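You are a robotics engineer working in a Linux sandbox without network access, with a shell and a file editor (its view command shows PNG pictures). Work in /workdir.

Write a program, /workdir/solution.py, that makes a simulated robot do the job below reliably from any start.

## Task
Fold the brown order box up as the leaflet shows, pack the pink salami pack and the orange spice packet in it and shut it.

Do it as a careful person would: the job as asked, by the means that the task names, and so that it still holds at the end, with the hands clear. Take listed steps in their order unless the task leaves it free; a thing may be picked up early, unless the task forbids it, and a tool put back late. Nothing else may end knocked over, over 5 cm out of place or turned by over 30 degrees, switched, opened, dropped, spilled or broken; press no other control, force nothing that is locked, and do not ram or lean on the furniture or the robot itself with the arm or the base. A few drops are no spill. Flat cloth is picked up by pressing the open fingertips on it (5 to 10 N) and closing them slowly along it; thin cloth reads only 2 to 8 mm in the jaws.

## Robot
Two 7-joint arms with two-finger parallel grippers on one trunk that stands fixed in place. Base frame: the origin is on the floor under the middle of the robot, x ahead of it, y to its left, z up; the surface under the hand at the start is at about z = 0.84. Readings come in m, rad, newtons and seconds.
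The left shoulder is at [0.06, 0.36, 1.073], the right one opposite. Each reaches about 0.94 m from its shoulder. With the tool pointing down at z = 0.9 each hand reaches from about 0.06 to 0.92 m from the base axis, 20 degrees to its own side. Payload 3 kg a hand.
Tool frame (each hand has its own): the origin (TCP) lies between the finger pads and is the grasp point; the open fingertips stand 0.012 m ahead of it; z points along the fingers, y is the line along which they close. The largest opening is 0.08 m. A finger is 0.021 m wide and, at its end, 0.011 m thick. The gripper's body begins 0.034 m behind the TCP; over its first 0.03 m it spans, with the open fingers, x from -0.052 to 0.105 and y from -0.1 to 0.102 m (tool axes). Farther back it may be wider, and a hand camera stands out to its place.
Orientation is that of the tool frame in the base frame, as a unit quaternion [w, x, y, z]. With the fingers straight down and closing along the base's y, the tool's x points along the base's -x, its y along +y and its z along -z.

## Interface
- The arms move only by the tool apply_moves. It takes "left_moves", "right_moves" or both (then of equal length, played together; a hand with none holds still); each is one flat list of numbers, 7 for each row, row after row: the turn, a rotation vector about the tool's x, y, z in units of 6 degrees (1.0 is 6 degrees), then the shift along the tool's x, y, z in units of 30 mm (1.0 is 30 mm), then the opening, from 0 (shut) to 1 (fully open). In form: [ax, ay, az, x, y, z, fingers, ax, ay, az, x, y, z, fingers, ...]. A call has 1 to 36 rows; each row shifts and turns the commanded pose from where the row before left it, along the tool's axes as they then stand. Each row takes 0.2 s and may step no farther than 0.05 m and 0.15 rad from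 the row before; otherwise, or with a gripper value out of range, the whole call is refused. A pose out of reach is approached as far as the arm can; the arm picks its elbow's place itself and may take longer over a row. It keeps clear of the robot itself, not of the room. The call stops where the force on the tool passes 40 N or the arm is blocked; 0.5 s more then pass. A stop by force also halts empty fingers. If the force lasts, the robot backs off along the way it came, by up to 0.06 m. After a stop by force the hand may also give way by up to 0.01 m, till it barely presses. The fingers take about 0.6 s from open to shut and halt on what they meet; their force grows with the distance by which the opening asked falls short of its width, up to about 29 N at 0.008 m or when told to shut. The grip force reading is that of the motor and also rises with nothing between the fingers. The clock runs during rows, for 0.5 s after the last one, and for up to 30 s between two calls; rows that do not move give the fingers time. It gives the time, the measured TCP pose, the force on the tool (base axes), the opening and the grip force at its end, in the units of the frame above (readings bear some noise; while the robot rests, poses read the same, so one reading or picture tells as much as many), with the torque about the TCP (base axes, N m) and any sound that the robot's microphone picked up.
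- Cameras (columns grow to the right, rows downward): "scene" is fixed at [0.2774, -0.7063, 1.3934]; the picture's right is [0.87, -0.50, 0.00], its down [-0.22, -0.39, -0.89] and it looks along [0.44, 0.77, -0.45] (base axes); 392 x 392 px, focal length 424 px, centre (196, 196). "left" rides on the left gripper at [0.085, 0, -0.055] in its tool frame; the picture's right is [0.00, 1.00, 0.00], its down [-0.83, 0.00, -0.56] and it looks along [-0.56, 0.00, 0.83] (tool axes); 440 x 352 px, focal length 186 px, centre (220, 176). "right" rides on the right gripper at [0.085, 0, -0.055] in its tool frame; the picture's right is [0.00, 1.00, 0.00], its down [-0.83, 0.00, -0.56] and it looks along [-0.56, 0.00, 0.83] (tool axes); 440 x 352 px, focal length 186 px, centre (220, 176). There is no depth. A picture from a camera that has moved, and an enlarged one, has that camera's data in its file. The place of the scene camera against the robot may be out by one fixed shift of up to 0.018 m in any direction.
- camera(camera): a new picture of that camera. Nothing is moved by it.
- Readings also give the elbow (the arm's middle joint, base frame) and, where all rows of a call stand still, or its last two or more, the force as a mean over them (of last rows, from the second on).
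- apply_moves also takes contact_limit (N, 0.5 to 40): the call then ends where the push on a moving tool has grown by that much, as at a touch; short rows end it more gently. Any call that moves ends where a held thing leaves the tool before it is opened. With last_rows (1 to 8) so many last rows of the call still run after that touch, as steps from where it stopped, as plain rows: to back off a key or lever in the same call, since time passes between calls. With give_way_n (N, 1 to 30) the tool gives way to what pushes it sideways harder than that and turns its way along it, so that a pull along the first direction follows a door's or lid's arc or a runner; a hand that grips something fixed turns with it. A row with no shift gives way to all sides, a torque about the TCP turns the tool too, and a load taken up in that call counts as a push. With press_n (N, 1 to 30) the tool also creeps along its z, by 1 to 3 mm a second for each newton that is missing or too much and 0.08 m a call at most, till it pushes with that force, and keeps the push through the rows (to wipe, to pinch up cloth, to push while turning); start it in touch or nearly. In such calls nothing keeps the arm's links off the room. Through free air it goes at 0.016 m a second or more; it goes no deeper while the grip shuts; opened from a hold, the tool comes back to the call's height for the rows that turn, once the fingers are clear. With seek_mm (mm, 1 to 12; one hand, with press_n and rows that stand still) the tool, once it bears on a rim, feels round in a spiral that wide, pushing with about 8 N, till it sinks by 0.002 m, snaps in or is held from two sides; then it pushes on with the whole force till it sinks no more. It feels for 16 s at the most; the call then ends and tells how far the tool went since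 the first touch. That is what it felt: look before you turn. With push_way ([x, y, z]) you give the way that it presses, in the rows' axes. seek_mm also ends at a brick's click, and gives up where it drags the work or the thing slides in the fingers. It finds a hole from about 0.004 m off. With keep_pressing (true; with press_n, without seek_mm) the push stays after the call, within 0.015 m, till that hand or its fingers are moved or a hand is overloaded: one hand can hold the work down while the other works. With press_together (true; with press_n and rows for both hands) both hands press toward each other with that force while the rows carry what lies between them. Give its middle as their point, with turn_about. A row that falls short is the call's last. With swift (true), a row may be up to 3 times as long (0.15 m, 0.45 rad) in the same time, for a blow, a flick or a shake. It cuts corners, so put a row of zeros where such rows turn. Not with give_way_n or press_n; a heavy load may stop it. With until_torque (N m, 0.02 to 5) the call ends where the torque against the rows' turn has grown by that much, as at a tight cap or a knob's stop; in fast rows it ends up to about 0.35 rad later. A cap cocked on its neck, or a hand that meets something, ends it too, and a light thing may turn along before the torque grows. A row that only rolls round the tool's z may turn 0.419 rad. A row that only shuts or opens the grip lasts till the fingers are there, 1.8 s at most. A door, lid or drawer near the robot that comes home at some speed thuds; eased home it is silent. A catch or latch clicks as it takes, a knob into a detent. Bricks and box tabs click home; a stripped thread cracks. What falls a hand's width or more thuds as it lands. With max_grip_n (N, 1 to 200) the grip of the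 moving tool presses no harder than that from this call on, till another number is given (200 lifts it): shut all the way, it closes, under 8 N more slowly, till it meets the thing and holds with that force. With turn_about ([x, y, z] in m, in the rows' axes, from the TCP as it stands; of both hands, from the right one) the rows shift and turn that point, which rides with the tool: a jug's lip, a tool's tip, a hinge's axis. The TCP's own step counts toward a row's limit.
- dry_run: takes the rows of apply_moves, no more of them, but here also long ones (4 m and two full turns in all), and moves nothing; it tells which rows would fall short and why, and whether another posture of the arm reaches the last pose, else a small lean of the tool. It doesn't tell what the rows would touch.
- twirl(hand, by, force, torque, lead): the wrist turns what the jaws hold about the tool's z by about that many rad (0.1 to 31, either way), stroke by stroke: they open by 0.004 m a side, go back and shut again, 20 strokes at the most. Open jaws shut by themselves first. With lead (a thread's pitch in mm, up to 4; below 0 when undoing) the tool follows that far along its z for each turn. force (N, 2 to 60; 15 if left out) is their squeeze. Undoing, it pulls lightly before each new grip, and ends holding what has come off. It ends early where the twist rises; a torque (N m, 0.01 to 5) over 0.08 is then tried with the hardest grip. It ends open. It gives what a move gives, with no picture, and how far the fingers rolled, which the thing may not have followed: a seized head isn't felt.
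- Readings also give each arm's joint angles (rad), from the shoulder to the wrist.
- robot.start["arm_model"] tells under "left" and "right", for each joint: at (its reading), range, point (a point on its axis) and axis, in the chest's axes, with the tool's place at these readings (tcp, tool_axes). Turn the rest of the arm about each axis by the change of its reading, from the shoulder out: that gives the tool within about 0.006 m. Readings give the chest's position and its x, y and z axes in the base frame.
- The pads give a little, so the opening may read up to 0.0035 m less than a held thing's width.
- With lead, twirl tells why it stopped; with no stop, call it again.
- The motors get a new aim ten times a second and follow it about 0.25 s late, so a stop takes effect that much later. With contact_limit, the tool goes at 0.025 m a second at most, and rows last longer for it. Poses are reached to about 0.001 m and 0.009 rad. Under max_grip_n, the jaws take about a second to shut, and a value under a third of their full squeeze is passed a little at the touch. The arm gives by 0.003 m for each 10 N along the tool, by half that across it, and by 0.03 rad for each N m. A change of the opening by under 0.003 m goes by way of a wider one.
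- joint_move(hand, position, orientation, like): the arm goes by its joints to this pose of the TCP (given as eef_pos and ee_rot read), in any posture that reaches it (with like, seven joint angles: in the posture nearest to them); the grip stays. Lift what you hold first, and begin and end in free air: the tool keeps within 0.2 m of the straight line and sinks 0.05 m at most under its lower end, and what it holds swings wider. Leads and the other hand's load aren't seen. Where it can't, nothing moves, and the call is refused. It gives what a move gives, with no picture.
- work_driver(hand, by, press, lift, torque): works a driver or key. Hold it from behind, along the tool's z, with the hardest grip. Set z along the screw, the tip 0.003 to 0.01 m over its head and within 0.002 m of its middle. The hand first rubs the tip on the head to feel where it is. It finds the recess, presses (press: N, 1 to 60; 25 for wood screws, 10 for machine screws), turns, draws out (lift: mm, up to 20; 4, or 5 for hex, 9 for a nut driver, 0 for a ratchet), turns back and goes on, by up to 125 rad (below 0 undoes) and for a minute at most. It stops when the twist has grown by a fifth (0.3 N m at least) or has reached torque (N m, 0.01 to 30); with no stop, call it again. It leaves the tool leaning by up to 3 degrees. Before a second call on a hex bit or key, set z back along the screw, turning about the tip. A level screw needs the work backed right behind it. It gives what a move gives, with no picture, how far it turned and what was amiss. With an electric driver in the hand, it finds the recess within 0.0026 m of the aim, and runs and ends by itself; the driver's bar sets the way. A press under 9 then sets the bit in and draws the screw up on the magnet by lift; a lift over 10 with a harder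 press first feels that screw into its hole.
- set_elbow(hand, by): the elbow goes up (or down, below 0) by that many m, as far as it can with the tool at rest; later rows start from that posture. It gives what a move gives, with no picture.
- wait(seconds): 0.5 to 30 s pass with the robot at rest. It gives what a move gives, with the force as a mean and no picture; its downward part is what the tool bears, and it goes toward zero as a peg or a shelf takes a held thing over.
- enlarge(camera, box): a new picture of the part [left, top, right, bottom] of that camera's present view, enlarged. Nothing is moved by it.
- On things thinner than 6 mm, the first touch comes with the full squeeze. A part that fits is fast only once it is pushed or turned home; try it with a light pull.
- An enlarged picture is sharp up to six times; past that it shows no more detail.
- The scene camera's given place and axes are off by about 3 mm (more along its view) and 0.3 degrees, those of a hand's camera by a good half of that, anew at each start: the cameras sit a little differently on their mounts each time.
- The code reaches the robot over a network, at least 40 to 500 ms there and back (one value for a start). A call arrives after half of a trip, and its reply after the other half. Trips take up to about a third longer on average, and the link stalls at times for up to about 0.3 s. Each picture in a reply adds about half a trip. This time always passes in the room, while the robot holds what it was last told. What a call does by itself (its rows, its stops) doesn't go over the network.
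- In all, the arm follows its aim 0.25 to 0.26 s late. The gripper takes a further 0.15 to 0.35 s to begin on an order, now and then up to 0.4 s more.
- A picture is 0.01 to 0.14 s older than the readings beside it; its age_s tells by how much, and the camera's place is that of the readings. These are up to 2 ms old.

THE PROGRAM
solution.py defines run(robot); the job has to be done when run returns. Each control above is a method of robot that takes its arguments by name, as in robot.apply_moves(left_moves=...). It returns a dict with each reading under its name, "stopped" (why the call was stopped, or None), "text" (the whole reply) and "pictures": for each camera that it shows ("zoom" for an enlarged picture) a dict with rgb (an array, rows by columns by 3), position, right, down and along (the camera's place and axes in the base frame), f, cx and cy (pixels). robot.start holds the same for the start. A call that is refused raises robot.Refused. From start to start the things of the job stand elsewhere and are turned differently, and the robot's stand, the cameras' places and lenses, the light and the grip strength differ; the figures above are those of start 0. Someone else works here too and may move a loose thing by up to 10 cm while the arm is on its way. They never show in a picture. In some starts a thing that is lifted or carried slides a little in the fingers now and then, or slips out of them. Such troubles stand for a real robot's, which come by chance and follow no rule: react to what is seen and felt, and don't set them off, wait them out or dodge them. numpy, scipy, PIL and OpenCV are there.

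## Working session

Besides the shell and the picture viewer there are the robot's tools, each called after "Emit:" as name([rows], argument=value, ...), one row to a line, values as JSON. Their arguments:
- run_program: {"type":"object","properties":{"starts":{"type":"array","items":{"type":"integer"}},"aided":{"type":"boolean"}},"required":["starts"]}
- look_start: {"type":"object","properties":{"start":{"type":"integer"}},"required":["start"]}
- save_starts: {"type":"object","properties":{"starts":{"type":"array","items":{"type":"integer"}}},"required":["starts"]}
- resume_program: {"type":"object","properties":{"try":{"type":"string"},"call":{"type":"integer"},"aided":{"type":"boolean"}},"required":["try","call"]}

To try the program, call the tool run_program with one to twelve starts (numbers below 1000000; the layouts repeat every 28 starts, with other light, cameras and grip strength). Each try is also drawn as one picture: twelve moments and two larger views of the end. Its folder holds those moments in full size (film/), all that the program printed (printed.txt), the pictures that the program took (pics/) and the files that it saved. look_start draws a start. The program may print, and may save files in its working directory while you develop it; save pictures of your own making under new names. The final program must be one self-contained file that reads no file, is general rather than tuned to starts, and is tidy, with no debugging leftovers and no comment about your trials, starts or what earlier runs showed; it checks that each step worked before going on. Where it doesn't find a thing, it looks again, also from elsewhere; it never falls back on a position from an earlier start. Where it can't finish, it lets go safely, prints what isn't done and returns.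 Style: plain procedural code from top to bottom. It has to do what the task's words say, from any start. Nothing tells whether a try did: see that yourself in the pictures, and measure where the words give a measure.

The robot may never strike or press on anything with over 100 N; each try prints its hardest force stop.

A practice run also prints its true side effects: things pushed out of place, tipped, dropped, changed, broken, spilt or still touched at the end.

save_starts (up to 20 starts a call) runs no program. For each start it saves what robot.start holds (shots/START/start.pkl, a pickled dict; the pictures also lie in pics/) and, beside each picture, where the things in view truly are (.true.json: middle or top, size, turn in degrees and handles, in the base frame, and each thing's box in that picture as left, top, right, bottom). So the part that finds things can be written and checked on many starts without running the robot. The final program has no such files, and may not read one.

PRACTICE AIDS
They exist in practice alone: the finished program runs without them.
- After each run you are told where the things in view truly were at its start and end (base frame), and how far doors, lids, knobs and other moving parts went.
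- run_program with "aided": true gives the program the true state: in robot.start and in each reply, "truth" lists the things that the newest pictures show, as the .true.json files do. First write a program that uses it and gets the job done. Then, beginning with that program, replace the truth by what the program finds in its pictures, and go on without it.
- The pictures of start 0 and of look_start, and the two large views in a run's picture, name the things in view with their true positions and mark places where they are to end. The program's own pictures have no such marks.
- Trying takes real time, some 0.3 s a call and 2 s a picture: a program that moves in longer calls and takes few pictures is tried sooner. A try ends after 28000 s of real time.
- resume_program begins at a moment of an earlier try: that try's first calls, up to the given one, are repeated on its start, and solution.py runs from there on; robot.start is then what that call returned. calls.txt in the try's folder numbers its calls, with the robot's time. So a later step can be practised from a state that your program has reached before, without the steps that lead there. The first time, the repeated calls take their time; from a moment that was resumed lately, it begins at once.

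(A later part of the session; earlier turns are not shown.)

```bash
cd /workdir/dev; cat p4_steps.py
```

```text
# ---------------------------------------------------------------- laying the blank ready

def counter_goal(inward, along, yaw):
    """The (x, y, yaw) of a place given from the counter's edge."""
    x, y, _ = rot_z(scene['bearing']) @ [scene['edge'] + inward, along, 0]
    return x, y, yaw + scene['bearing']


def work_line(tray_room):
    """How far along the counter the box is worked on: clear of tray and leaflet, within both arms' reach."""
    shoulder = SHOULDER[RIGHT] @ rot_z(scene['bearing'])[:2, :2]
    within_reach = shoulder[1] + np.sqrt(max(0, 745 ** 2 - (scene['edge'] + 70 - shoulder[0]) ** 2))
    return max(scene['tray'][1] + tray_room, scene['leaflet'][1] + 40, within_reach)


def work_place(tray_room):
    return counter_goal(np.clip(578 - scene['edge'], 58, 80), work_line(tray_room), -90)


def crowding(points, ahead=0, beside=0):
    """How far points on the counter come into the room of the tray or, with some margins, of the leaflet."""
    points = points * unit(-scene['bearing'])
    tray = 125 - np.abs(points - complex(*scene['tray']))
    leaflet = np.minimum(points.real + ahead - scene['leaflet'][0], scene['leaflet'][1] + beside - points.imag) + 10
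    return np.maximum(0, np.maximum(tray, leaflet))


def danger(place, yaw):
    """How far the flat blank crowds other things, or is too near to falling off the counter."""
    outline = place[..., None] + RIM_PLACE[::12] @ [1, 1j, 0] * unit(yaw)[..., None]
    inward = ((place + BLANK_MIDDLE * unit(yaw)) * unit(-scene['bearing'])).real - scene['edge']
    return crowding(outline).max(-1) + np.maximum(0, 60 - inward)


def slid(place, yaw, edge, way, length):
    """The blank's place and yaw after a finger has pushed at a point of its edge."""
    moment = (np.conj(edge - BLANK_MIDDLE) * way).imag
    travel = length / (1 + (moment / BLANK_RADIUS) ** 2)
    turn = np.degrees(travel * moment / BLANK_RADIUS ** 2)
    return place + BLANK_MIDDLE * (unit(yaw) - unit(yaw + turn)) + way * travel * unit(yaw + turn / 2), yaw + turn


def misplacement(place, yaw, goal):
    shift = place + BLANK_MIDDLE * unit(yaw) - complex(*goal[:2]) - BLANK_MIDDLE * unit(goal[2])
    return np.hypot(np.abs(shift), 2.5 * (yaw - goal[2]))


def choose_push(place, yaw, goal):
    """The first push (edge point, way, length) of the best row of pushes toward the goal, or None."""
    best, least = None, misplacement(place, yaw, goal) - 4
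    places, yaws, firsts = np.array([place]), np.array([yaw]), None
    for depth in range(6):
        after, turned_to = slid(places[:, None, None], yaws[:, None, None], PUSH_EDGES[:, None], PUSH_WAYS[:, None], PUSH_LENGTHS)
        finger = after + (PUSH_EDGES - 22 * PUSH_WAYS)[:, None] * unit(turned_to)
        dangers = danger(after, turned_to)
        allowed = ((np.abs(finger - complex(*SHOULDER[LEFT])) < 790) & (crowding(finger, 20, 100) == 0)
                   & (np.abs(turned_to - turned_to[..., :1]) < 35) & (dangers < dangers[..., :1] + 1))
        pushes = np.argwhere(np.logical_and.accumulate(allowed, axis=2) & (PUSH_LENGTHS > 0))
        if not len(pushes):
            break
        places, yaws = after[tuple(pushes.T)], turned_to[tuple(pushes.T)]
        firsts = firsts[pushes[:, 0]] if depth else pushes[:, 1:]
        costs = misplacement(places, yaws, goal) + 2 * dangers[tuple(pushes.T)] + 9 * depth
        order = np.argsort(costs)
        if costs[order[0]] < least:
            (point, length), least = firsts[order[0]], costs[order[0]]
            best = PUSH_EDGES[point], PUSH_WAYS[point], PUSH_LENGTHS[length]
        cells = np.round(np.c_[places.real / 25, places.imag / 25, yaws / 8])[order]
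        kept = order[np.sort(np.unique(cells, axis=0, return_index=True)[1])[:120]]
        places, yaws, firsts = places[kept], yaws[kept], firsts[kept]
    return best


def push_blank(robot, edge, way, length):
    place, yaw = complex(state['x'], state['y']), state['yaw']

    def finger(travel, gap, height=CARD / 2):
        now, turned_to = slid(place, yaw, edge, way, travel)
        normal = way * unit(turned_to)
        slant = turned_to + np.angle(way, deg=True) - scene['bearing']
        point = now + edge * unit(turned_to) - normal * (gap + 9 * abs(cos(slant)) + FLANK * abs(sin(slant)))
        return np.array([point.real, point.imag, scene['height'] + height + 12]), tool(180 + scene['bearing']), NARROW

    move(robot, LEFT, finger(0, 11, 40), finger(0, 11, 7), step=45)
    sink_to(robot, LEFT, finger(0, 11))
    move(robot, LEFT, *[finger(travel, 0) for travel in np.linspace(0, length, length // 12 + 2)],
         finger(length, 0), finger(length, 6, 3), finger(length, 8, 40))
    place, yaw = slid(place, yaw, edge, way, length)
    state.update(x=place.real, y=place.imag, yaw=yaw)


def ready_place():
    """Where the flat blank is to lie: turned so far that the left hand reaches beyond its tuck."""
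    for yaw in range(-52, -27, 4):
        goal = counter_goal(62, work_line(320), yaw)
        wrist = complex(*goal[:2]) + (-45 + 313j) * unit(goal[2])
        if abs(wrist - complex(*SHOULDER[LEFT])) < 760:
            break
    return goal


def lay_blank_ready(robot):
    """Push the blank by its edges to where both hands reach what they need of it."""
    goal = ready_place()
    for _ in range(24):
        look_at_blank(robot)
        state['yaw'] = (state['yaw'] - goal[2] + 180) % 360 - 180 + goal[2]
        place = complex(state['x'], state['y'])
        off = misplacement(place, state['yaw'], goal)
        chosen = off > 20 and choose_push(place, state['yaw'], goal)
        if not chosen:
            break
        with suppress(Failed):
            push_blank(robot, *chosen)
    require(off < 45, 'the flat box could not be laid ready')


# ---------------------------------------------------------------- back and front wall

def hold_base(robot, u):
    axes = tool(-90, 25)
    move(robot, RIGHT, put([u, 0, 30], axes, NARROW, (9, 0, 12)), put([u, 0, 7], axes, NARROW, (9, 0, 12)), step=20)
    bear_down(robot, RIGHT, 24)


def lift_edge(robot, hand, force, way, arc, axis, stages):
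    """Lift a flat flap by pushing against its edge while rising along `arc`, a function of the angle."""
    push_till_felt(robot, hand, force, way)
    for first, last in zip(stages, stages[1:]):
        angles = np.linspace(first, last, int((last - first) / 2.3) + 2)[1:]
        push(robot, hand, force, turned((first + 5) * np.array(axis)) @ way,
             *[shifted(hand, arc(angle) - arc(first)) for angle in angles])


def lift_lid_end(robot):
    """Bend the back wall up a little, so that a finger gets under the far end of the lid."""
    edge, way = np.array([-100, 181.8, 0]), np.array([0.33, -0.944, 0])

    def arc(angle):
        return np.array([0, 135.4 * cos(angle), 135.4 * sin(angle)])

    def finger(point):
        return put(point, tool(199), NARROW, (0, -FLANK, 12))

    move(robot, LEFT, finger(edge - 10 * way + 60 * UP), finger(edge - 10 * way + 7 * UP), step=40)
    sink_to(robot, LEFT, finger(edge - 10 * way + UP))
    lift_edge(robot, LEFT, 8, way, arc, (1, 0, 0), (0, 14, 42))
    low = edge + arc(12) - arc(0)
    move(robot, LEFT, *[shifted(LEFT, arc(angle) - arc(42) - (42 - angle) / 7 * way) for angle in np.linspace(38.5, 14, 8)],
         finger(low - 7 * way), finger(low - 13 * way), finger(low - 30 * way + 50 * UP))


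def tuck_pinch_pose(back_wall, lid, tuck, opening=0, rise=0, lean=0):
    """The fingers on the end of the tuck, in line with it, for these angles of the three creases."""
    point = (lid_hinge(back_wall) + rot_x(back_wall + lid) @ [-45, 89.7, 0]
             + rot_x(back_wall + lid + tuck) @ [0, 45, 0] + rise * UP)
    return put(point, rot_x(back_wall + lid + tuck - 90) @ tool(180, lean), opening, (0, 0, 0))


def fold_back_wall(robot):
    """Raise the back wall with the lid on it, and fold it far over so that it stays up."""
    def scoop(angle, radius=204, opening=80):
        point = [-45, 46.4 + radius * cos(angle), radius * sin(angle)]
        return put(point, rot_x(-20) @ tool(180), opening, (0, opening / 2, 0))

    go_near(robot, RIGHT, put([120, -40, 230], tool(-90, 10)))
    move(robot, RIGHT, put([60, -20, 120], tool(-90, 25)), step=45)
    hold_base(robot, -30)
    if card_point('tuck', 0, 251)[2] < 25:
        look(robot, [LEFT])
        lift_lid_end(robot)
        look(robot, [LEFT], {'back wall': 12})
        require(card_point('tuck', 0, 251)[2] > 22, 'the lid did not come up off the counter')
    move(robot, RIGHT, put([-30, -8, 30], tool(-90, 25)))
    hold_base(robot, 60)

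    now = bearing(card_point('tuck', 0, 251)[1:] - [46.4, 0])
    move(robot, LEFT, scoop(now + 15, 244), scoop(now, 222), step=40)
    move(robot, LEFT, scoop(now - 7.5, 212), step=15)
    move(robot, LEFT, *[scoop(angle, 204, np.interp(angle, (50, 75), (80, 24))) for angle in np.arange(now - 7.5, 85, 3.3)])
    move(robot, LEFT, scoop(88, 195, 24), step=12)
    move(robot, LEFT, tuck_pinch_pose(90, 12, 4, 24), step=12)
    state.update({'back wall': 90, 'lid': 3, 'tuck': 1})
    pinch(robot, LEFT, 'tuck')
    move(robot, RIGHT, shifted(RIGHT, [0, -10, 20]), shifted(RIGHT, [90, -40, 55]), shifted(RIGHT, [200, -80, 130]), step=40)

    for first, last, lid, tuck in ((90, 110, 12, 10), (110, 130, 10, 6), (130, 148, 5, 0), (148, 120, 3, 0), (120, 81, 3, 0)):
        angles = np.linspace(first, last, abs(last - first) // 5 + 2)[1:]
        move(robot, LEFT, *[tuck_pinch_pose(angle, lid, tuck, rise=1) for angle in angles], step=48, swing=8)
    done.add('back wall folded')
    drag_to_edge(robot)


def drag_to_edge(robot):
    """Drag the blank by its tuck till the front wall sticks out over the counter's edge, and let go."""
    carry(robot, LEFT, counter_goal(53, work_line(340) + 5, -90))
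    grip(robot, LEFT, 56)
    move(robot, LEFT, backed_off(aim[LEFT], 50))
    look(robot, BOTH, {'back wall': 66})


def overhang():
    """How far the front wall's crease, at the right hand's place, lies in from the counter's edge."""
    return (put([62, -46.4, 0], np.eye(3), spot=(0, 0, 0))[0] @ rot_z(scene['bearing']))[0] - scene['edge']


def raise_back_wall(robot):
    if 'back wall folded' not in done:
        fold_back_wall(robot)
    for _ in range(2):
        if -20 < overhang() < 22 and abs(state['yaw'] + 90 - scene['bearing']) < 12:
            break
        pose = tuck_pinch_pose(state['back wall'], state['lid'], state['tuck'], 50)
        move(robot, LEFT, backed_off(pose, 50, 30), backed_off(pose, 40), pose)
        pinch(robot, LEFT, 'tuck')
        move(robot, LEFT, tuck_pinch_pose(81, 3, 0, rise=1), step=12)
        drag_to_edge(robot)
    require(state['back wall'] > 50, 'the back wall does not stay up')
    require(-20 < overhang() < 22, "the front wall does not stick out over the counter's edge")


def front_pinch_pose(side, u, lean, angle, opening=0, rise=0):
    """The fingers on the front wall's upper edge, near one of its ends."""
    point = [side * u, -46.4 - 50 * cos(angle), 1.5 + 50 * sin(angle) + rise]
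    return put(point, rot_x(90 - angle) @ tool(90 - 90 * side, lean), opening, (0, 0, 0))


def turn_up_front_wall(robot):
    """Pinch the front wall where it sticks out, turn it up, and slide the blank back onto the counter."""
    def wall(angle, opening=0, rise=0):
        return front_pinch_pose(RIGHT, 62, 12, angle, opening, rise)

    grip(robot, RIGHT, 40)
    swing_to(robot, RIGHT, backed_off(wall(0, 40), 45, 120), [0.91, 0.74, 0.26, 2.08, -2.06, 1.57, 1.19])
    move(robot, RIGHT, backed_off(wall(0, 40), 45), step=40)
    move(robot, RIGHT, wall(0, 40), step=15)
    pinch(robot, RIGHT, 'front wall')
    state['front wall'] = 44
    move(robot, RIGHT, *[wall(angle) for angle in np.linspace(0, 98, 19)[1:]], wall(92), wall(86, rise=0.5))
    carry(robot, RIGHT, work_place(340))
    move(robot, RIGHT, *[wall(angle) for angle in (78, 70, 62, 54)])
    grip(robot, RIGHT, 40)
    move(robot, RIGHT, backed_off(aim[RIGHT], 40), backed_off(aim[RIGHT], 40, 60))
    look(robot, BOTH, {'front wall': 44})


def fold_front_wall(robot):
    """Raise the front wall, and push it far over so that it stays upright."""
    def finger(angle, radius=50, gap=0):
        point = [-35, -46.4 - gap, 1.5] + rot_x(-angle) @ [0, -radius, -1.5]
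        return put(point, tool(-90), NARROW, (-9, 0, 12))

    if state['front wall'] < 25:
        turn_up_front_wall(robot)
        require(state['front wall'] > 25, 'the front wall did not come up')
    holder = tool(0, 25)
    move(robot, RIGHT, put([145, 0, 90], holder, 64), put([145, 0, 30], holder, 64), step=40)
    move(robot, RIGHT, put([145, 0, 7], holder, 64, (9, 0, 12)), step=20)
    bear_down(robot, RIGHT, 26)

    now = state['front wall'] + 4
    move(robot, LEFT, finger(80, 110, 50), finger(now, 50, 20), step=40)
    for first, last in ((now, 130), (130, 150), (150, 166), (166, 130), (130, 80)):
        move(robot, LEFT, *[finger(angle) for angle in np.linspace(first, last, int(abs(last - first) / 5) + 3)])
    move(robot, LEFT, finger(75, 50, 10), shifted(LEFT, [-80, -20, 70]))
    ease_off(robot, RIGHT)
    move(robot, RIGHT, shifted(RIGHT, [20, 0, 80]))
    look(robot, BOTH, {'front wall': 84, ('front ear', LEFT): -9, ('front ear', RIGHT): -9})
    require(state['front wall'] > 77, 'the front wall does not stay upright')


# ---------------------------------------------------------------- the side walls

def hold_front_wall(robot, hand):
    """Pinch the front wall, and hold the box down by it."""
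    u, lean = (62, 34) if hand == LEFT else (56, 28)
    pose = front_pinch_pose(hand, u, lean, state['front wall'], 32)
    move(robot, hand, backed_off(pose, 60, 60), backed_off(pose, 45), step=40)
    move(robot, hand, pose, step=15)
    pinch(robot, hand, 'front wall')
    move(robot, hand, front_pinch_pose(hand, u, lean, 88, rise=0.5))
    state['front wall'] = 88
    bear_down(robot, hand, 12)


def release(robot, hand, opening):
    ease_off(robot, hand)
    grip(robot, hand, opening)
    move(robot, hand, backed_off(aim[hand], 60))


def fold_back_ear(robot, side):
    """Push the ear in by its outer corner, then stroke it against the back wall."""
    wall = state['back wall']
    pushed_wall, leans = (max(76, wall), (28, 28, 25, 18, 15)) if side == RIGHT else (88, (20, 20, 14, 8, 8))

    def corner(ear, wall, yaw, lean, gap):
        point = [0, 46.4, 1.5] + rot_x(wall) @ [side * (84.9 + 42.6 * cos(ear)), 42, 42.6 * sin(ear)]
        return put(point, tool(-90 + side * yaw, lean), 80, (3, side * (54 + gap), 4))

    def stroke(u, gap):
        point = [side * u, 44.9 + 38 * cos(wall) / sin(wall) - gap, 38]
        return put(point, tool(-90, leans[4]), 64, (-9, side * 46, 12))

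    start = corner(0, wall, 45, leans[0], 10)
    move(robot, side, backed_off(start, 70, 30), backed_off(start, 40), step=40)
    move(robot, side, start, step=15)
    move(robot, side, corner(0, wall, 45, leans[0], -2), corner(12, pushed_wall, 42, leans[1], -2),
         corner(30, pushed_wall, 25, leans[2], -2), corner(55, (pushed_wall + wall) / 2, 5, leans[3], 0), step=6, swing=4.5)
    move(robot, side, stroke(92, 15), stroke(62, 14), stroke(48, 9), step=8)
    move(robot, side, stroke(62, 13), stroke(92, 13), step=6)
    move(robot, side, stroke(105, 12), backed_off(stroke(105, 12), 60), step=20)


def fold_front_ear(robot, side):
    """Push the ear in from the front, then stroke it against the front wall."""
    def finger(u, v, z=36):
        return put([side * u, v, z], tool(-90), 48, (9, side * 38, 12))

    move(robot, side, finger(102, -80, 100), finger(102, -80))
    move(robot, side, finger(102, -35), finger(102, -35), finger(64, -34), finger(52, -37), step=8)
    move(robot, side, finger(64, -35), finger(92, -35), step=7)
    move(robot, side, finger(110, -35), finger(130, -31, 70))


def lift_side(robot, side):
    """Bend the end of the side strip up, so that a finger gets under it."""
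    def arc(angle):
        return np.array([side * 64 * cos(angle), 0, 64 * sin(angle) + min(9, 0.45 * angle)])

    def finger(z):
        return put([side * 224, -24, z], tool(-90), NARROW, (0, side * FLANK, 12))

    move(robot, side, finger(60), step=40)
    move(robot, side, finger(7))
    sink_to(robot, side, finger(1.2))
    lift_edge(robot, side, 6, np.array([-side, 0, 0]), arc, (0, -side, 0), (0, 12, 28, 45))
    move(robot, side, *[shifted(side, arc(angle) - arc(45)) for angle in (38, 30, 22)])
    move(robot, side, shifted(side, [side * 15, 0, 0]))


def raise_side(robot, side):
    """Scoop the side strip up against the ears, and bend its end over them."""
    def finger(u, z, opening=80, lean=20):
        return put([side * u, -22, z], rot_y(side * lean) @ tool(-90), opening, (0, -side * opening / 2, 12))

    move(robot, side, finger(232, 60), finger(230, 7), finger(214, 7), step=20)
    angles = np.arange(10, 91, 4)
    move(robot, side, *[finger(84.3 + radius * cos(angle), radius * sin(angle) - 11, np.interp(angle, (40, 90), (80, 40)))
                        for angle, radius in zip(angles, np.interp(angles, (8, 30), (128, 123)))])
    move(robot, side, *[finger(88 + 46 * cos(angle), 63 + 46 * sin(angle), 36, angle / 6) for angle in range(100, 171, 10)])
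    move(robot, side, finger(52, 92, 36, 28), finger(100, 102, 40), finger(160, 100, 40), step=12)


def wall_pose(side, z, opening, lean=0):
    """The fingers astride a side wall."""
    return put([side * 85, -12, z], tool(-90, lean), opening)


def roll_side(robot, side, lean):
    """Roll the inner wall down over the ears with one finger, and squeeze the double wall together."""
    def finger(u, z, opening=64):
        return put([side * u, -12, z], tool(-90, lean), opening, (0, side * opening / 2, 12))

    move(robot, side, finger(190, 135), finger(190, 94), step=40)
    move(robot, side, finger(150, 94), finger(110, 97), finger(75, 92), finger(63, 78), finger(61, 54), step=8)
    move(robot, side, finger(61, 53, 48), finger(61, 53, 32), finger(61, 50, 32), step=4)
    move(robot, side, finger(62, 40, 30), finger(64, 28, 28), finger(68, 26, 24), step=6)
    move(robot, side, wall_pose(side, 26, 0, lean), step=2, max_grip_n=200)
    grip(robot, side, 0)
    require(7 < reading[side]['opening'] < 16, 'the inner wall did not roll in')
    state.update({('outer wall', side): 90, ('wall top', side): 70, ('inner wall', side): 110})


def click_home(robot, side, heard_before):
    """Slide the lightly closed fingers down the double wall till its tab clicks into the base."""
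    move(robot, side, *[aim[side]] * 4, max_grip_n=5)
    for force in (12, 20, 30, 30):
        if not any('click' in sound for sound in sounds[heard_before:]):
            push(robot, side, force, -UP)
    require(any('click' in sound for sound in sounds[heard_before:]), "the side wall's tab did not click home")
    locked = [(name, side) for name in ('front ear', 'back ear', 'outer wall', 'wall top', 'inner wall')]
    state.update(dict.fromkeys(locked, 90))
    done.update(locked)
    ease_off(robot, side)
    grip(robot, side, 24, max_grip_n=200)


def hold_side_wall(robot, side):
    """Press a side wall fully home with the palm, and hold the box by it."""
    move(robot, side, wall_pose(side, 30, 24), step=15)
    move(robot, side, wall_pose(side, 21, 24), step=5)
    push_till_felt(robot, side, 25, -UP)
    grip(robot, side, 0, max_grip_n=200)
    bear_down(robot, side, 16)


def raise_outer_wall(robot, side):
    """Fold in a side's ears and raise its strip, while the other hand holds the front wall."""
    hold_front_wall(robot, -side)
    look(robot, [side])
    if state['outer wall', side] > 20:
        return
    ears = {('back ear', side): 80, ('front ear', side): 85}
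    if state['back ear', side] < 30:
        fold_back_ear(robot, side)
    if state['front ear', side] < 30:
        fold_front_ear(robot, side)
    look(robot, [side], {'back wall': state['back wall'] - 10 * (side == RIGHT), **ears})
    require(all(state[ear] > 30 for ear in ears), 'the ears do not stay folded in')
    state.update(ears)
    done.update(ears)
    lift_side(robot, side)
    raise_side(robot, side)
    look(robot, [side], {('outer wall', side): 46, ('wall top', side): 33})
    require(state['outer wall', side] > 20, 'the side wall did not come up')


def behind_tuck_pose(angle, radius=203, gap=0):
    """The left hand's far finger behind the end of the upright lid."""
    point = [-45, 46.4 + radius * cos(angle) + gap, 1.5 + radius * sin(angle)]
    return put(point, tool(180, 20), 48, (0, 24, 0))


def hold_back_wall_upright(robot):
    """Change the left hand's hold from the front wall to the tuck; the right one steadies the box meanwhile.

    The back ear passes under the side wall's top only while that is still open.
    """
    def strip(z):
        return put([130, -8, z], tool(-90, 10), 80, (0, 0, 0))

    if state['inner wall', RIGHT] < 70:
        move(robot, RIGHT, strip(175), strip(135), step=40)
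        move(robot, RIGHT, strip(92), step=15)
        pinch(robot, RIGHT, 'side strip')
    else:
        move(robot, RIGHT, wall_pose(RIGHT, 130, 50, 10), wall_pose(RIGHT, 27, 50, 10), step=20)
        grip(robot, RIGHT, 0)
    release(robot, LEFT, 48)
    go_near(robot, LEFT, watch_pose(LEFT))
    now = bearing(card_point('tuck', 0, 251)[1:] - [46.4, 1.5])
    move(robot, LEFT, behind_tuck_pose(now + 18, 260), behind_tuck_pose(now, 240), behind_tuck_pose(now, 204, 22), step=40)
    move(robot, LEFT, *[behind_tuck_pose(angle) for angle in np.linspace(now, 92, 18)])
    move(robot, LEFT, tuck_pinch_pose(88, 8, 4, 24, lean=20), step=8)
    pinch(robot, LEFT, 'tuck')
    bear_down(robot, LEFT, 5)
    release(robot, RIGHT, 80)
    look(robot, [RIGHT], {'back wall': 88, 'lid': 8, 'tuck': 4})
    require(state['back wall'] > 81, 'the back wall did not come upright')


def build_right_side(robot):
    if ('inner wall', RIGHT) in done:
        return
    raise_outer_wall(robot, RIGHT)
    if np.hypot(*box_origin()[:2] - work_place(240)[:2]) > 15:
        ease_off(robot, LEFT)
        carry(robot, LEFT, work_place(240))
        bear_down(robot, LEFT, 12)
        look(robot, [RIGHT])
    hold_back_wall_upright(robot)
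    heard_before = len(sounds)
    roll_side(robot, RIGHT, 10)
    click_home(robot, RIGHT, heard_before)
    ease_off(robot, LEFT)
    grip(robot, LEFT, 48)
    move(robot, LEFT, shifted(LEFT, [0, 22, 0]), step=8)
    hold_side_wall(robot, RIGHT)
    state.update({'back wall': 83, 'lid': 3, 'tuck': 1})


def take_side_wall(robot, side):
    """Hold the box by a side wall, unless the hand does so already."""
    if reading[side]['force'][2] < 8:
        move(robot, side, wall_pose(side, 130, 24), wall_pose(side, 75, 24), step=40)
        hold_side_wall(robot, side)


def open_lid_wide(robot):
    """Bend the lid back out of the way, with the left hand astride the tuck."""
    def finger(angle, radius=125):
        return put([-45, 52 + radius * cos(angle), 64 + radius * sin(angle)], tool(180, 20), 56, (0, -28, 12))

    if reading[RIGHT]['force'][2] < 8:
        take_side_wall(robot, RIGHT)
        move(robot, LEFT, finger(lid_elevation() + 12, 190), step=40)
    start = lid_elevation() + 12
    move(robot, LEFT, finger(start), step=10)
    for first, last in ((start, 40), (40, -8), (-8, 60)):
        move(robot, LEFT, *[finger(angle) for angle in np.linspace(first, last, 17)[1:]])
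    move(robot, LEFT, shifted(LEFT, [-150, -60, 40]))
    release(robot, RIGHT, 30)
    look(robot, BOTH, {'lid': -45})
    require(state['lid'] < -25, 'the lid does not stay open')


def build_left_side(robot):
    if ('inner wall', LEFT) in done:
        return
    raise_outer_wall(robot, LEFT)
    heard_before = len(sounds)
    roll_side(robot, LEFT, 0)
    click_home(robot, LEFT, heard_before)
    hold_side_wall(robot, LEFT)
    release(robot, RIGHT, 32)
```

```bash
cd /workdir/dev; cat p5_lid.py
```

```text
# ---------------------------------------------------------------- the lid's flaps

def lid_point(elevation, u, radius, inward=0):
    """A point of the lid's plane for a lid that rises at `elevation` from straight back."""
    return lid_hinge(state['back wall']) + rot_x(elevation) @ [u, radius, inward]


def fold_wing(robot, side):
    """Raise the lid by its wing, pinch the wing and turn it in, then smooth it down onto the lid."""
    def under(u, v, z, opening=80):
        return put([side * u, v, z], tool(90 - 90 * side, 45), opening, (0, -side * opening / 2, 12))

    def pinched(elevation, angle, opening=0):
        axes = rot_x(elevation) @ rot_y(-side * angle)
        point = lid_point(elevation, side * 77, 53) + axes @ [side * 37, 0, 0]
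        return put(point, axes @ rot_x(-90) @ tool(90 - 90 * side, 52), opening, (0, 0, 0))

    def smoothing(elevation, angle, distance, opening=56):
        point = lid_point(elevation, side * 77, 48) + rot_x(elevation) @ rot_y(-side * angle) @ [side * distance, 0, -1.5]
        return put(point, rot_y(side * 18) @ tool(-90, 15), opening, (0, -side * opening / 2, 12))

    low = lid_point(lid_elevation(), 0, 67) - 30 * UP
    high = lid_hinge(state['back wall']) + [0, 14, 44]
    move(robot, side, under(170, low[1], low[2] + 90), under(150, low[1], low[2] + 10), step=40)
    move(robot, side, under(112, *low[1:]), step=15)
    move(robot, side, *[under(112 - 8 * t, low[1] + (high[1] - low[1]) * t, low[2] + (high[2] - low[2]) * sin(90 * t), 80 - 48 * t)
                        for t in np.linspace(0, 1, 9)[1:]])
    move(robot, side, pinched(78, 0, 24), step=10)
    pinch(robot, side, 'wing')
    move(robot, side, *[pinched(np.interp(t, (0, 0.4, 1), (78, 48, 55)), 90 * t) for t in np.linspace(0, 1, 17)[1:]], swing=8)
    grip(robot, side, 12)
    move(robot, side, smoothing(48, 90, 30, 24), smoothing(40, 105, 32), smoothing(28, 125, 36), step=6)
    move(robot, side, smoothing(15, 145, 40), smoothing(7, 163, 41), step=6)
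    move(robot, side, smoothing(12, 150, 38), smoothing(25, 120, 35), smoothing(32, 85, 35), step=4)
    move(robot, side, smoothing(35, 75, 40), smoothing(35, 80, 80))
    move(robot, side, shifted(side, [side * 80, -30, 80]))


def fold_tuck(robot):
    """Raise the lid, pinch the tuck and fold it in while the lid goes back again."""
    axes = tool(180, 10)

    def behind(elevation, radius, opening=48, gap=0):
        return put(lid_point(elevation, -25, radius) + [0, gap + 1.5, 0], axes, opening, (0, opening / 2, 0))

    def pinched(elevation, angle, opening=0):
        point = lid_point(elevation, -25, 89.7) + rot_x(elevation + angle) @ [0, 44, 0]
        return put(point, rot_x(elevation + angle - 90) @ axes, opening, (0, 0, 0))

    now = lid_elevation()
    move(robot, LEFT, behind(60, 210), behind(now, 175), behind(now - 6, 144, gap=10), step=40)
    move(robot, LEFT, *[behind(e, np.interp(e, (now, 80), (138, 132)), np.interp(e, (55, 80), (48, 24)))
                        for e in np.linspace(now - 6, 78, 11)])
    move(robot, LEFT, pinched(78, 3, 24), step=10)
    pinch(robot, LEFT, 'tuck')
    move(robot, LEFT, *[pinched(78 - 73 * t, 3 + 107 * t) for t in np.linspace(0, 1, 16)[1:]])
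    move(robot, LEFT, *[pinched(5 + 25 * t, 110 - 50 * t) for t in np.linspace(0, 1, 11)[1:]])
    grip(robot, LEFT, 30)
    move(robot, LEFT, backed_off(aim[LEFT], 50))


def prepare_right_wing(robot):
    take_side_wall(robot, LEFT)
    look(robot, [RIGHT])
    if state['wing', RIGHT] < 85:
        fold_wing(robot, RIGHT)
    release(robot, LEFT, 24)
    look(robot, BOTH, {('wing', RIGHT): 97})
    require(state['wing', RIGHT] > 82, 'the right wing does not stay folded')


def prepare_left_wing(robot):
    take_side_wall(robot, RIGHT)
    look(robot, [LEFT])
    if state['wing', LEFT] < 85:
        fold_wing(robot, LEFT)
    look(robot, [LEFT], {('wing', LEFT): 97})
    require(state['wing', LEFT] > 82, 'the left wing does not stay folded')


def prepare_tuck(robot):
    take_side_wall(robot, RIGHT)
    if state['tuck'] < 35:
        fold_tuck(robot)
    release(robot, RIGHT, 24)
    look(robot, BOTH, {'tuck': 55})
    require(state['tuck'] > 35, 'the tuck does not stay folded')


# ---------------------------------------------------------------- packing

def grasp_pose(middle, direction, height, opening):
    """The right hand across a packet, leaning a little away from the leaflet."""
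    azimuth = (direction - 20) % 180 - 160
    axes = tool(azimuth) @ rot_x(-6 * sin(azimuth - scene['bearing']))
    return np.array([*middle, scene['height'] + height]), axes, opening


def pick_up(robot, name):
    length, width = PACKETS[name]
    found = search_packet(robot, name)
    for _ in range(4):
        move(robot, RIGHT, grasp_pose(*found, PACKET_TOP + 100, 80), step=40)
        closer = find_packet(take_view(robot, RIGHT), name, length, width) or search_packet(robot, name)
        moved, found = np.linalg.norm(closer[0] - found[0]), closer
        if moved < 10:
            break
    scene[name] = found[0]
    move(robot, RIGHT, grasp_pose(*found, PACKET_TOP + 30, width + 14), grasp_pose(*found, PACKET_TOP + 2, width + 14), step=12)
    grip(robot, RIGHT, 0, max_grip_n=25)
    require(abs(reading[RIGHT]['opening'] - width) < 7, f'the right hand did not get hold of the {name}')


def lies_in_box(robot, name, top):
    """Whether a packet is seen lying in the box, with its top that high."""
    view = take_view(robot, RIGHT, view_pose(box_origin(), state['yaw'], 30, 330))
    patches = blobs(cv2.morphologyEx(view[name], cv2.MORPH_CLOSE, np.ones((5, 5), np.uint8)), 200)
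    return any(np.all(np.abs(to_box(unproject(view, pixels, top))[:, :2]) < [88, 52]) for pixels in patches)


def pack(robot, name, floor):
    """Lay a packet lengthwise into the box, on what lies `floor` above the counter there."""
    width = PACKETS[name][1]
    if (name, 'lifted') in done and lies_in_box(robot, name, floor + 18):
        return
    pick_up(robot, name)
    done.add((name, 'lifted'))
    move(robot, RIGHT, backed_off(aim[RIGHT], 0, 85), step=15)
    look(robot, [LEFT])
    middle = (state['front wall'] - state['back wall']) / 2 + 4
    axes = rot_x(7) @ tool(0)
    move(robot, RIGHT, put([190, -15, 95], axes), put([0, middle - 8, 95], axes), step=20)
    require(reading[RIGHT]['opening'] > width - 7, f'the {name} slipped out of the hand')
    move(robot, RIGHT, put([0, middle, 46], axes), step=8)
    grip(robot, RIGHT, width + 6, max_grip_n=200)
    move(robot, RIGHT, backed_off(aim[RIGHT], 60), step=15)
    require(lies_in_box(robot, name, floor + 18), f'the {name} does not lie in the box')


def pack_salami(robot):
    pack(robot, 'salami pack', 3)


def pack_spice(robot):
    pack(robot, 'spice packet', 21)


# ---------------------------------------------------------------- shutting

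def hold_wall_top(robot):
    """Hold the box down with the right fingertips, clear of the lid's way."""
    def fingers(u, z):
        return put([u, -6, z], tool(0, 35), 56, (3, 0, 12))

    if reading[RIGHT]['force'][2] < 8:
        move(robot, RIGHT, fingers(150, 130), fingers(90, 80), step=40)
        move(robot, RIGHT, fingers(90, 66), step=10)
        bear_down(robot, RIGHT, 25)


def bring_lid_over(robot):
    """Push the lid over from behind, far enough that it stays half shut."""
    def finger(elevation, radius, gap=1.5):
        hinge = lid_hinge(np.interp(elevation, (60, 180), (state['back wall'], 90)))
        return put(hinge + rot_x(elevation) @ [-10, radius, -gap], tool(180, 10), NARROW, (0, -FLANK, 12))

    now = lid_elevation()
    behind = card_point('tuck', 0, 251)[1] + 25
    move(robot, LEFT, put([-10, behind + FLANK, 215], tool(180, 10)), step=40)
    move(robot, LEFT, put([-10, behind + FLANK, 130], tool(180, 10)), finger(now - 12, 104), step=20)
    stations = [(e, r) for e, r in ((45, 92), (60, 88), (90, 82), (105, 78), (125, 75), (146, 75), (160, 75), (171, 75)) if e > now]
    move(robot, LEFT, *[finger(*station) for station in stations], step=7)
    move(robot, LEFT, finger(155, 75), finger(135, 75), finger(120, 75), step=5)
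    move(robot, LEFT, shifted(LEFT, [-30, 10, 70]))


def guide_tuck_in(robot):
    """Bend the tuck under with the near finger, and lower it behind the front wall."""
    def finger(back_wall, elevation, angle, distance, gap=0):
        point = (lid_hinge(back_wall) + rot_x(elevation) @ [-10, 89.7, 0]
                 + rot_x(elevation + angle) @ [0, distance, -1.5 - gap])
        return put(point, rot_x(6) @ tool(180), 80, (0, -40, 12))

    wall, now, tuck = state['back wall'], lid_elevation(), state['tuck']
    move(robot, LEFT, backed_off(finger(wall, now, tuck, 38, 40), 30), finger(wall, now, tuck, 38, 8), step=30)
    move(robot, LEFT, finger(wall, (now + 136) / 2, 75, 37), finger(wall, 136, 92, 36), finger(85, 136, 100, 36),
         finger(81, 138, 108, 35), step=5)
    move(robot, LEFT, finger(81, 146, 106, 35), finger(81, 152, 104, 34), finger(82, 156, 102, 32), step=4)
    move(robot, LEFT, shifted(LEFT, [0, -10, 4]), step=3)
    move(robot, LEFT, shifted(LEFT, [0, 0, 60]))


def press_lid_down(robot):
    def finger(elevation, rise=0):
        return put(lid_point(elevation, -10, 72, -1.5) + rise * UP, tool(180), NARROW, (0, -FLANK, 12))

    now = min(lid_elevation(), 176)
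    move(robot, LEFT, finger(now, 60), finger(now, 6), step=30)
    move(robot, LEFT, *[finger(elevation) for elevation in np.linspace(now, 181, 9)], step=4)
    move(robot, LEFT, finger(181, 10), finger(181, 60), step=15)


def square_back_wall(robot):
    def finger(v, z):
        return put([-10, v, z], tool(180), NARROW, (0, -FLANK, 12))

    move(robot, LEFT, finger(72, 110), finger(72, 52), step=25)
    move(robot, LEFT, finger(48, 52), step=3)
    move(robot, LEFT, finger(56, 52), step=2)
    move(robot, LEFT, finger(70, 52), finger(70, 110))


def shut_lid(robot):
    look(robot, BOTH)
    hold_wall_top(robot)
    look(robot, [LEFT])
    if lid_elevation() < 120:
        bring_lid_over(robot)
        look(robot, [LEFT], {'back wall': 89, 'lid': 42, 'tuck': 55})
        require(lid_elevation() > 112, 'the lid does not stay half shut')
    if state['tuck'] < 80 and lid_elevation() < 150:
        guide_tuck_in(robot)
        look(robot, [LEFT], {'back wall': 86, 'lid': 68, 'tuck': 102})
        require(lid_elevation() > 146, 'the tuck did not go in behind the front wall')
    press_lid_down(robot)
    square_back_wall(robot)
    ease_off(robot, RIGHT)
    move(robot, RIGHT, shifted(RIGHT, [0, 0, 12]), shifted(RIGHT, [70, 0, 90]))
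    look(robot, BOTH, {'back wall': 88, 'lid': 92, 'tuck': 88})
    require(abs(lid_elevation() - 180) < 6, 'the lid does not stay shut')


# ---------------------------------------------------------------- the job

def let_go(robot):
    """Open both hands and lift them clear."""
    for hand in BOTH:
        try:
            ease_off(robot, hand)
            grip(robot, hand, min(80, reading[hand]['opening'] + 16), max_grip_n=200)
            clear = max(0, scene['height'] + 220 - aim[hand][0][2])
            move(robot, hand, backed_off(aim[hand], 40), backed_off(aim[hand], 40, clear), slack=150)
        except (Failed, robot.Refused) as trouble:
            print(f'while letting go: {trouble}')


def attempt(robot, step):
    """Do a step; where it fails, let go, look again and try anew."""
    for tries in range(3):
        try:
            if tries and step not in (survey, lay_blank_ready):
                look(robot, BOTH)
            step(robot)
            return True
        except (Failed, robot.Refused) as trouble:
            print(f'{step.__name__}: {trouble}')
            let_go(robot)
    return False


STEPS = [survey, lay_blank_ready, calibrate, raise_back_wall, fold_front_wall, build_right_side, open_lid_wide,
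         build_left_side, prepare_right_wing, prepare_left_wing, prepare_tuck, pack_salami, pack_spice, shut_lid]


def begin(robot):
    note(robot.start)
    scene.update(height=840., bearing=0.)
    state.update(dict.fromkeys(CREASES, 0), x=0., y=0., yaw=0., blur=0.)
    state.update({('mount', hand, k): 0. for hand in BOTH for k in range(6)})
    for hand in BOTH:
        aim[hand] = (reading[hand]['place'], reading[hand]['axes'], 80)


def run(robot):
    begin(robot)
    for number, step in enumerate(STEPS):
        if not attempt(robot, step):
            print('Not done:', ', '.join(left.__name__.replace('_', ' ') for left in STEPS[number:]))
            return
    print('The box is folded, packed and shut.')
```

```bash
cd /workdir/dev; cat p2_vision.py; cat build.py; cat sub.py; cat two.py; cat sec.sh tl.sh sum.sh
```

```text
# ---------------------------------------------------------------- pictures

def colour_shares(rgb):
    """The shares of red, green and blue in each pixel, with the picture's colour cast taken out."""
    pixels = cv2.GaussianBlur(rgb.astype(np.float32), (0, 0), 0.6) + 2
    shares = pixels / pixels.sum(2, keepdims=True)
    grey = np.full(3, 1 / 3)
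    for limit in (0.07, 0.03):
        grey = np.median(shares[np.abs(shares - grey).max(2) < limit], axis=0)
    pixels /= 3 * grey.astype(np.float32)
    return pixels, pixels / pixels.sum(2, keepdims=True)


def make_view(picture, hand):
    """A picture with its camera's data, and its masks of the card and of the two packets."""
    pixels, shares = colour_shares(picture['rgb'])
    red, green, blue = np.moveaxis(shares, 2, 0)
    warmth = red - blue
    hue = (green - blue) / np.maximum(warmth, 1e-3)
    return {'hand': hand, 'place': np.array(picture['position']) * 1000,
            'axes': np.array([picture['right'], picture['down'], picture['along']]).T,
            'focal': picture['f'], 'centre': np.array([picture['cx'], picture['cy']]) - 0.5,
            'tint': pixels[..., 0] - pixels[..., 2],
            'card': ((warmth > 0.085) & (warmth < 0.36) & (hue > 0.3) & (hue < 0.85)).astype(np.uint8),
            'salami pack': ((red - green > 0.09) & (hue < 0.15)).astype(np.uint8),
            'spice packet': ((warmth > 0.36) & (hue > 0.2) & (hue < 0.7)).astype(np.uint8)}


def camera_frame(view, guess):
    error = [guess['mount', view['hand'], k] for k in range(6)]
    return view['place'] + view['axes'] @ error[:3], view['axes'] @ turned(error[3:])


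def project(view, points, guess):
    place, axes = camera_frame(view, guess)
    local = (points - place) @ axes
    return view['centre'] + view['focal'] * local[..., :2] / np.maximum(local[..., 2:], 20)


def unproject(view, pixels, height):
    """The places of pixels on the level plane `height` above the counter."""
    place, axes = camera_frame(view, state)
    rays = np.c_[(pixels - view['centre']) / view['focal'], np.ones(len(pixels))] @ axes.T
    return place + rays * (scene['height'] + height - place[2]) / np.minimum(rays[:, 2:], -0.05)


def sample(image, pixels):
    pixels = pixels.astype(np.float32)
    return cv2.remap(image, pixels[..., 0], pixels[..., 1], cv2.INTER_LINEAR, borderMode=cv2.BORDER_REPLICATE)


def blobs(mask, least=30):
    """The pixels of each patch of a mask, the largest patch first."""
    count, labels, stats, _ = cv2.connectedComponentsWithStats(mask)
    order = sorted(range(1, count), key=lambda k: -stats[k, cv2.CC_STAT_AREA])
    return [np.argwhere(labels == k)[:, ::-1] for k in order if stats[k, cv2.CC_STAT_AREA] >= least]


def silhouette(view, guess):
    """The mask that the box would give in a view."""
    mask = np.zeros_like(view['card'])
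    for name, (axes, origin) in panel_frames(guess).items():
        outline = PANELS[name][3]
        for face in (0, CARD):
            corners = project(view, np.c_[outline, np.full(len(outline), face)] @ axes.T + origin, guess)
            cv2.fillPoly(mask, [np.round(corners * 8).astype(np.int32)], 1, shift=3)
    return mask


def mismatch(views, guess):
    """The pixels in which the pictures differ from the guessed box, as a share of the box's."""
    masks = [silhouette(view, guess) for view in views]
    wrong = sum(np.count_nonzero(mask != view['card']) for mask, view in zip(masks, views))
    return wrong / max(1, sum(np.count_nonzero(view['card']) for view in views))


def covered(views):
    """The share of the box's silhouette in which the pictures do show card."""
    masks = [silhouette(view, state) for view in views]
    shown = sum(np.count_nonzero(mask & view['card']) for mask, view in zip(masks, views))
    return shown / max(1, sum(np.count_nonzero(mask) for mask in masks))


def rim_points(guess, chosen, places):
    axes, origins = (np.array(part)[RIM_PANEL[chosen]] for part in zip(*panel_frames(guess).values()))
    return np.einsum('nij,nj->ni', axes, places) + origins


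def match_edges(view, reach):
    """Pair points on the silhouette's border with the card's nearest edge in the picture."""
    chosen = np.tile(np.arange(len(RIM_PANEL)), 2)
    lower, upper, ahead = (project(view, rim_points(state, chosen, RIM_PLACE[chosen] + step), state)
                           for step in (0, CARD * UP, RIM_DIRECTION[chosen]))
    normal = (ahead - lower)[:, ::-1] * [1, -1] * np.repeat([[1], [-1]], len(RIM_PANEL), 0)
    normal /= np.linalg.norm(normal, axis=1, keepdims=True) + 1e-9
    on_top = np.sum((upper - lower) * normal, axis=1) > 0
    pixel = np.where(on_top[:, None], upper, lower)
    places = RIM_PLACE[chosen] + np.outer(on_top, CARD * UP)

    beyond = pixel[:, None] + normal[:, None] * np.array([[2], [3.5], [5]])
    in_sight = np.all((pixel > 4) & (pixel < np.array(view['card'].shape[::-1]) - 5), axis=1)
    border = in_sight & ~sample(silhouette(view, state), beyond).any(1)

    steps = np.arange(-reach - 2, reach + 2.1, 0.5)
    card = sample(view['card'], pixel[:, None] + normal[:, None] * steps[:, None]) > 0
    ends = card[:, 1:-4] & card[:, 2:-3] & ~card[:, 3:-2] & ~card[:, 5:]
    offset = steps[2:-3][np.argmin(np.where(ends, np.abs(steps[2:-3]), np.inf), axis=1)]

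    steps = np.arange(-2.5, 2.6, 0.5)
    tint = sample(view['tint'], pixel[:, None] + normal[:, None] * (offset[:, None] + steps)[..., None])
    fall = np.maximum(-np.diff(tint), 0) ** 2 + 1e-9
    offset = offset + fall @ (steps[1:] - 0.25) / fall.sum(1)
    keep = border & ends.any(1)
    return chosen[keep], places[keep], normal[keep], (pixel + normal * offset[:, None])[keep]


def edge_errors(views, matches, guess):
    return np.concatenate([
        np.sum((project(view, rim_points(guess, chosen, places), guess) - seen) * normal, axis=1) + guess['blur']
        for view, (chosen, places, normal, seen) in zip(views, matches)])


def fit_edges(views, spreads, reaches=(16, 12, 8, 5, 4, 3, 2, 2)):
    """Move the entries of the state that `spreads` names till the box's outline lies on the edges seen."""
    keys, spread = list(spreads), np.array(list(spreads.values()), float)
    start = np.array([state[key] for key in keys])
    for reach in reaches:
        matches = [match_edges(view, reach) for view in views]
        errors = edge_errors(views, matches, state)
        require(len(errors) > 40, 'the box is not in sight')
        slopes = np.array([edge_errors(views, matches, {**state, key: state[key] + 0.05}) - errors
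                           for key in keys]).T / 0.05
        now = np.array([state[key] for key in keys])
        change = np.zeros(len(keys))
        for _ in range(4):
            weighted = slopes.T / (1 + ((errors + slopes @ change) / (0.25 * reach)) ** 2) ** 2
            change = np.linalg.solve(weighted @ slopes + np.diag(spread ** -2),
                                     (start - now) * spread ** -2 - weighted @ errors)
        state.update(zip(keys, now + change))


def search_place(views, turns):
    """Find the box anew, wherever the largest patch of card is."""
    patches = blobs(views[0]['card'], 500)
    require(patches, 'the box is not in sight')
    middle = unproject(views[0], patches[0], 10).mean(0)
    guesses = [dict(state)]
    for turn in turns:
        guess = {**state, 'x': middle[0], 'y': middle[1], 'yaw': state['yaw'] + turn}
        for _ in range(3):
            pixels = np.argwhere(silhouette(views[0], guess))[:, ::-1]
            if len(pixels):
                shift = middle - unproject(views[0], pixels, 10).mean(0)
                guess.update(x=guess['x'] + shift[0], y=guess['y'] + shift[1])
        guesses.append(guess)
    state.update(min(guesses, key=lambda guess: mismatch(views, guess)))


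def search_folds(views):
    """Try other angles of the back wall, lid and tuck, each with and without taking the next panel along."""
    for creases in 2 * [('back wall',), ('back wall', 'lid'), ('lid',), ('lid', 'tuck'), ('tuck',)]:
        def bent(change):
            return {**state, **{name: state[name] + sign * change for name, sign in zip(creases, (1, -1))}}

        state.update(bent(min(range(-32, 33, 4), key=lambda change: mismatch(views, bent(change)) + 6e-4 * abs(change))))


def fit_box(views, expected):
    """Measure the box's place and folds; `expected` holds the angles that the last step should have left."""
    before = {name: state[name] for name in expected}
    state.update(expected)
    if covered(views) < 0.75:
        search_place(views, range(-30, 31, 6))
    for name, angle in expected.items():
        angles = np.arange(min(angle, before[name]) - 12, max(angle, before[name]) + 13, 4)
        state[name] = min(angles, key=lambda a: mismatch(views, {**state, name: a}) + 5e-5 * abs(a - angle))
    if state['back wall'] > 30:
        search_folds(views)
    loose = [name for name in CREASES if state[name] != 0 and name not in done]
    fit_edges(views, {'x': 20, 'y': 20, 'yaw': 10, **dict.fromkeys(loose, 4)})
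    require(covered(views) > 0.6, 'the box does not look as it should')


def find_packet(view, name, length, width):
    """The middle of a packet's top and the bearing of its long side, or None."""
    mask = cv2.morphologyEx(view[name], cv2.MORPH_CLOSE, np.ones((5, 5), np.uint8))
    for pixels in blobs(mask):
        points = unproject(view, pixels, PACKET_TOP)[:, :2].astype(np.float32)
        middle, sides, angle = cv2.minAreaRect(points)
        if abs(max(sides) - length) < 14 and abs(min(sides) - width) < 14:
            return np.array(middle), angle + 90 * (sides[1] > sides[0])
    return None
"""build.py [final] [trace] [joints] [noretry] [stop=STEP] [resume=RUN:STEP]"""
import sys, glob, pickle, base64, zlib, py_compile
A=sys.argv[1:]; opt=dict(a.split('=') for a in A if '=' in a)
src='\n'.join(open(f).read().rstrip('\n')+'\n\n' for f in sorted(glob.glob('/workdir/dev/p[0-9]_*.py'))).rstrip('\n')+'\n'
if 'final' not in A:
    res=None
    if 'resume' in opt:
        r,step=opt['resume'].split(':'); d=glob.glob(f'/workdir/runs/{r}*')[0]
        raw=open(f'{d}/at_{step}.pkl','rb').read(); res=(step,base64.b64encode(zlib.compress(raw)).decode())
        print('resume',d.split('/')[-1],'call',pickle.loads(raw)['n'])
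    src+=f"\nTRACE={'trace' in A}; JOINTS={'joints' in A}; NO_RETRY={'noretry' in A}; STOP_AT={opt.get('stop')!r}; RESUME={res!r}\n"+open('/workdir/dev/hook.py').read()
    if 'extra' in opt: src+=open('/workdir/dev/'+opt['extra']).read()
open('/workdir/solution.py','w').write(src); py_compile.compile('/workdir/solution.py',doraise=True)
def sub(f,a,b,n=1):
    f='/workdir/dev/'+{1:'p1_model.py',2:'p2_vision.py',3:'p3_motion.py',4:'p4_steps.py',5:'p5_lid.py'}.get(f,f)
    s=open(f).read(); assert s.count(a)>=1,(f,a)
    if n==1: assert s.count(a)==1,(f,a,s.count(a))
    open(f,'w').write(s.replace(a,b))
"""hand/arm clearance between the two arms"""
import glob,sys
sys.path.insert(0,'/workdir/dev')
exec(''.join(open(f).read()+'\n' for f in sorted(glob.glob('/workdir/dev/p[1-5]_*.py'))))
import arm
BOX={'body':(-22,22,-102,102,46,120),'block':(-52,-30,-25,25,52,95),'cam':(72,110,-15,15,60,97),'stalk':(30,80,-5,5,78,110)}
def cloud(h,q):
    tp,tR,_,_=arm.fk(h,q); P=[];N=[]
    for n,b in BOX.items():
        g=np.stack(np.meshgrid(*[np.linspace(b[2*i],b[2*i+1],max(2,int((b[2*i+1]-b[2*i])/10))) for i in range(3)]),-1).reshape(-1,3)
        g[:,2]=12-g[:,2]; P.append(np.c_[g@tR.T+tp*1000,np.zeros(len(g))]); N+=[n]*len(g)
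    s=arm.spheres(h,q); P.append(s[:,:4]*1000); N+=[str(x) for x in s[:,4]]
    return np.vstack(P),N
def gap(ql,qr):
    (a,na),(b,nb)=cloud('left',ql),cloud('right',qr)
    d=np.linalg.norm(a[:,None,:3]-b[None,:,:3],axis=2)-a[:,None,3]-b[None,:,3]; i,j=np.unravel_index(d.argmin(),d.shape); return round(d[i,j]),na[i],nb[j]
def solve(hand,pose,q0):
    q,e=arm.ik(NAME[hand],pose[0]/1000,pose[1],q0); assert e<3e-3,e; return q
scene.update(height=840.,bearing=0.)
# sec.sh RUN START FROM TO [q] : log lines of calls FROM..TO (joints only with q)
awk -v a=$3 -v b=$4 '{ if ($1 ~ /^[0-9]+$/) n=$1+0; if (n>=a && n<=b) print }' /workdir/runs/$(printf %03d $1)_start$2/log.txt | sed -E "s/the force on the tool passed its limit/FORCE/; s/\(the readings are from after the stop\)//; s/; the commanded pose.*//; s/ cov[0-9.]+ mis/ m/; s/ [0-9.]+s \|\|/ ||/; s/ \| box -?0,-?0,-?0$//; $([ -z "$5" ] && echo 's/ q[-0-9.,]+ / /')" | cut -c1-210
# tl.sh RUN START N [skip]: tail of a log
tail -n ${3:-12} /workdir/runs/$(printf %03d $1)_start$2/log.txt | sed -E 's/the force on the tool passed its limit/FORCE/; s/\(the readings are.*//' | cut -c1-${4:-190}
# sum.sh RUN : summary of each start of a run
for d in /workdir/runs/$(printf %03d $1)_*; do echo "#### $(basename $d)"; grep -E "^==|PRINT|!!|REFUSED|Error|FIT${2}" $d/log.txt | sed -E 's/ q[-0-9.,]+ / /; s/ cov[0-9.]+ mis/ m/; s/ [0-9.]+s \|\|/ ||/' | cut -c1-${3:-200}; done
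```

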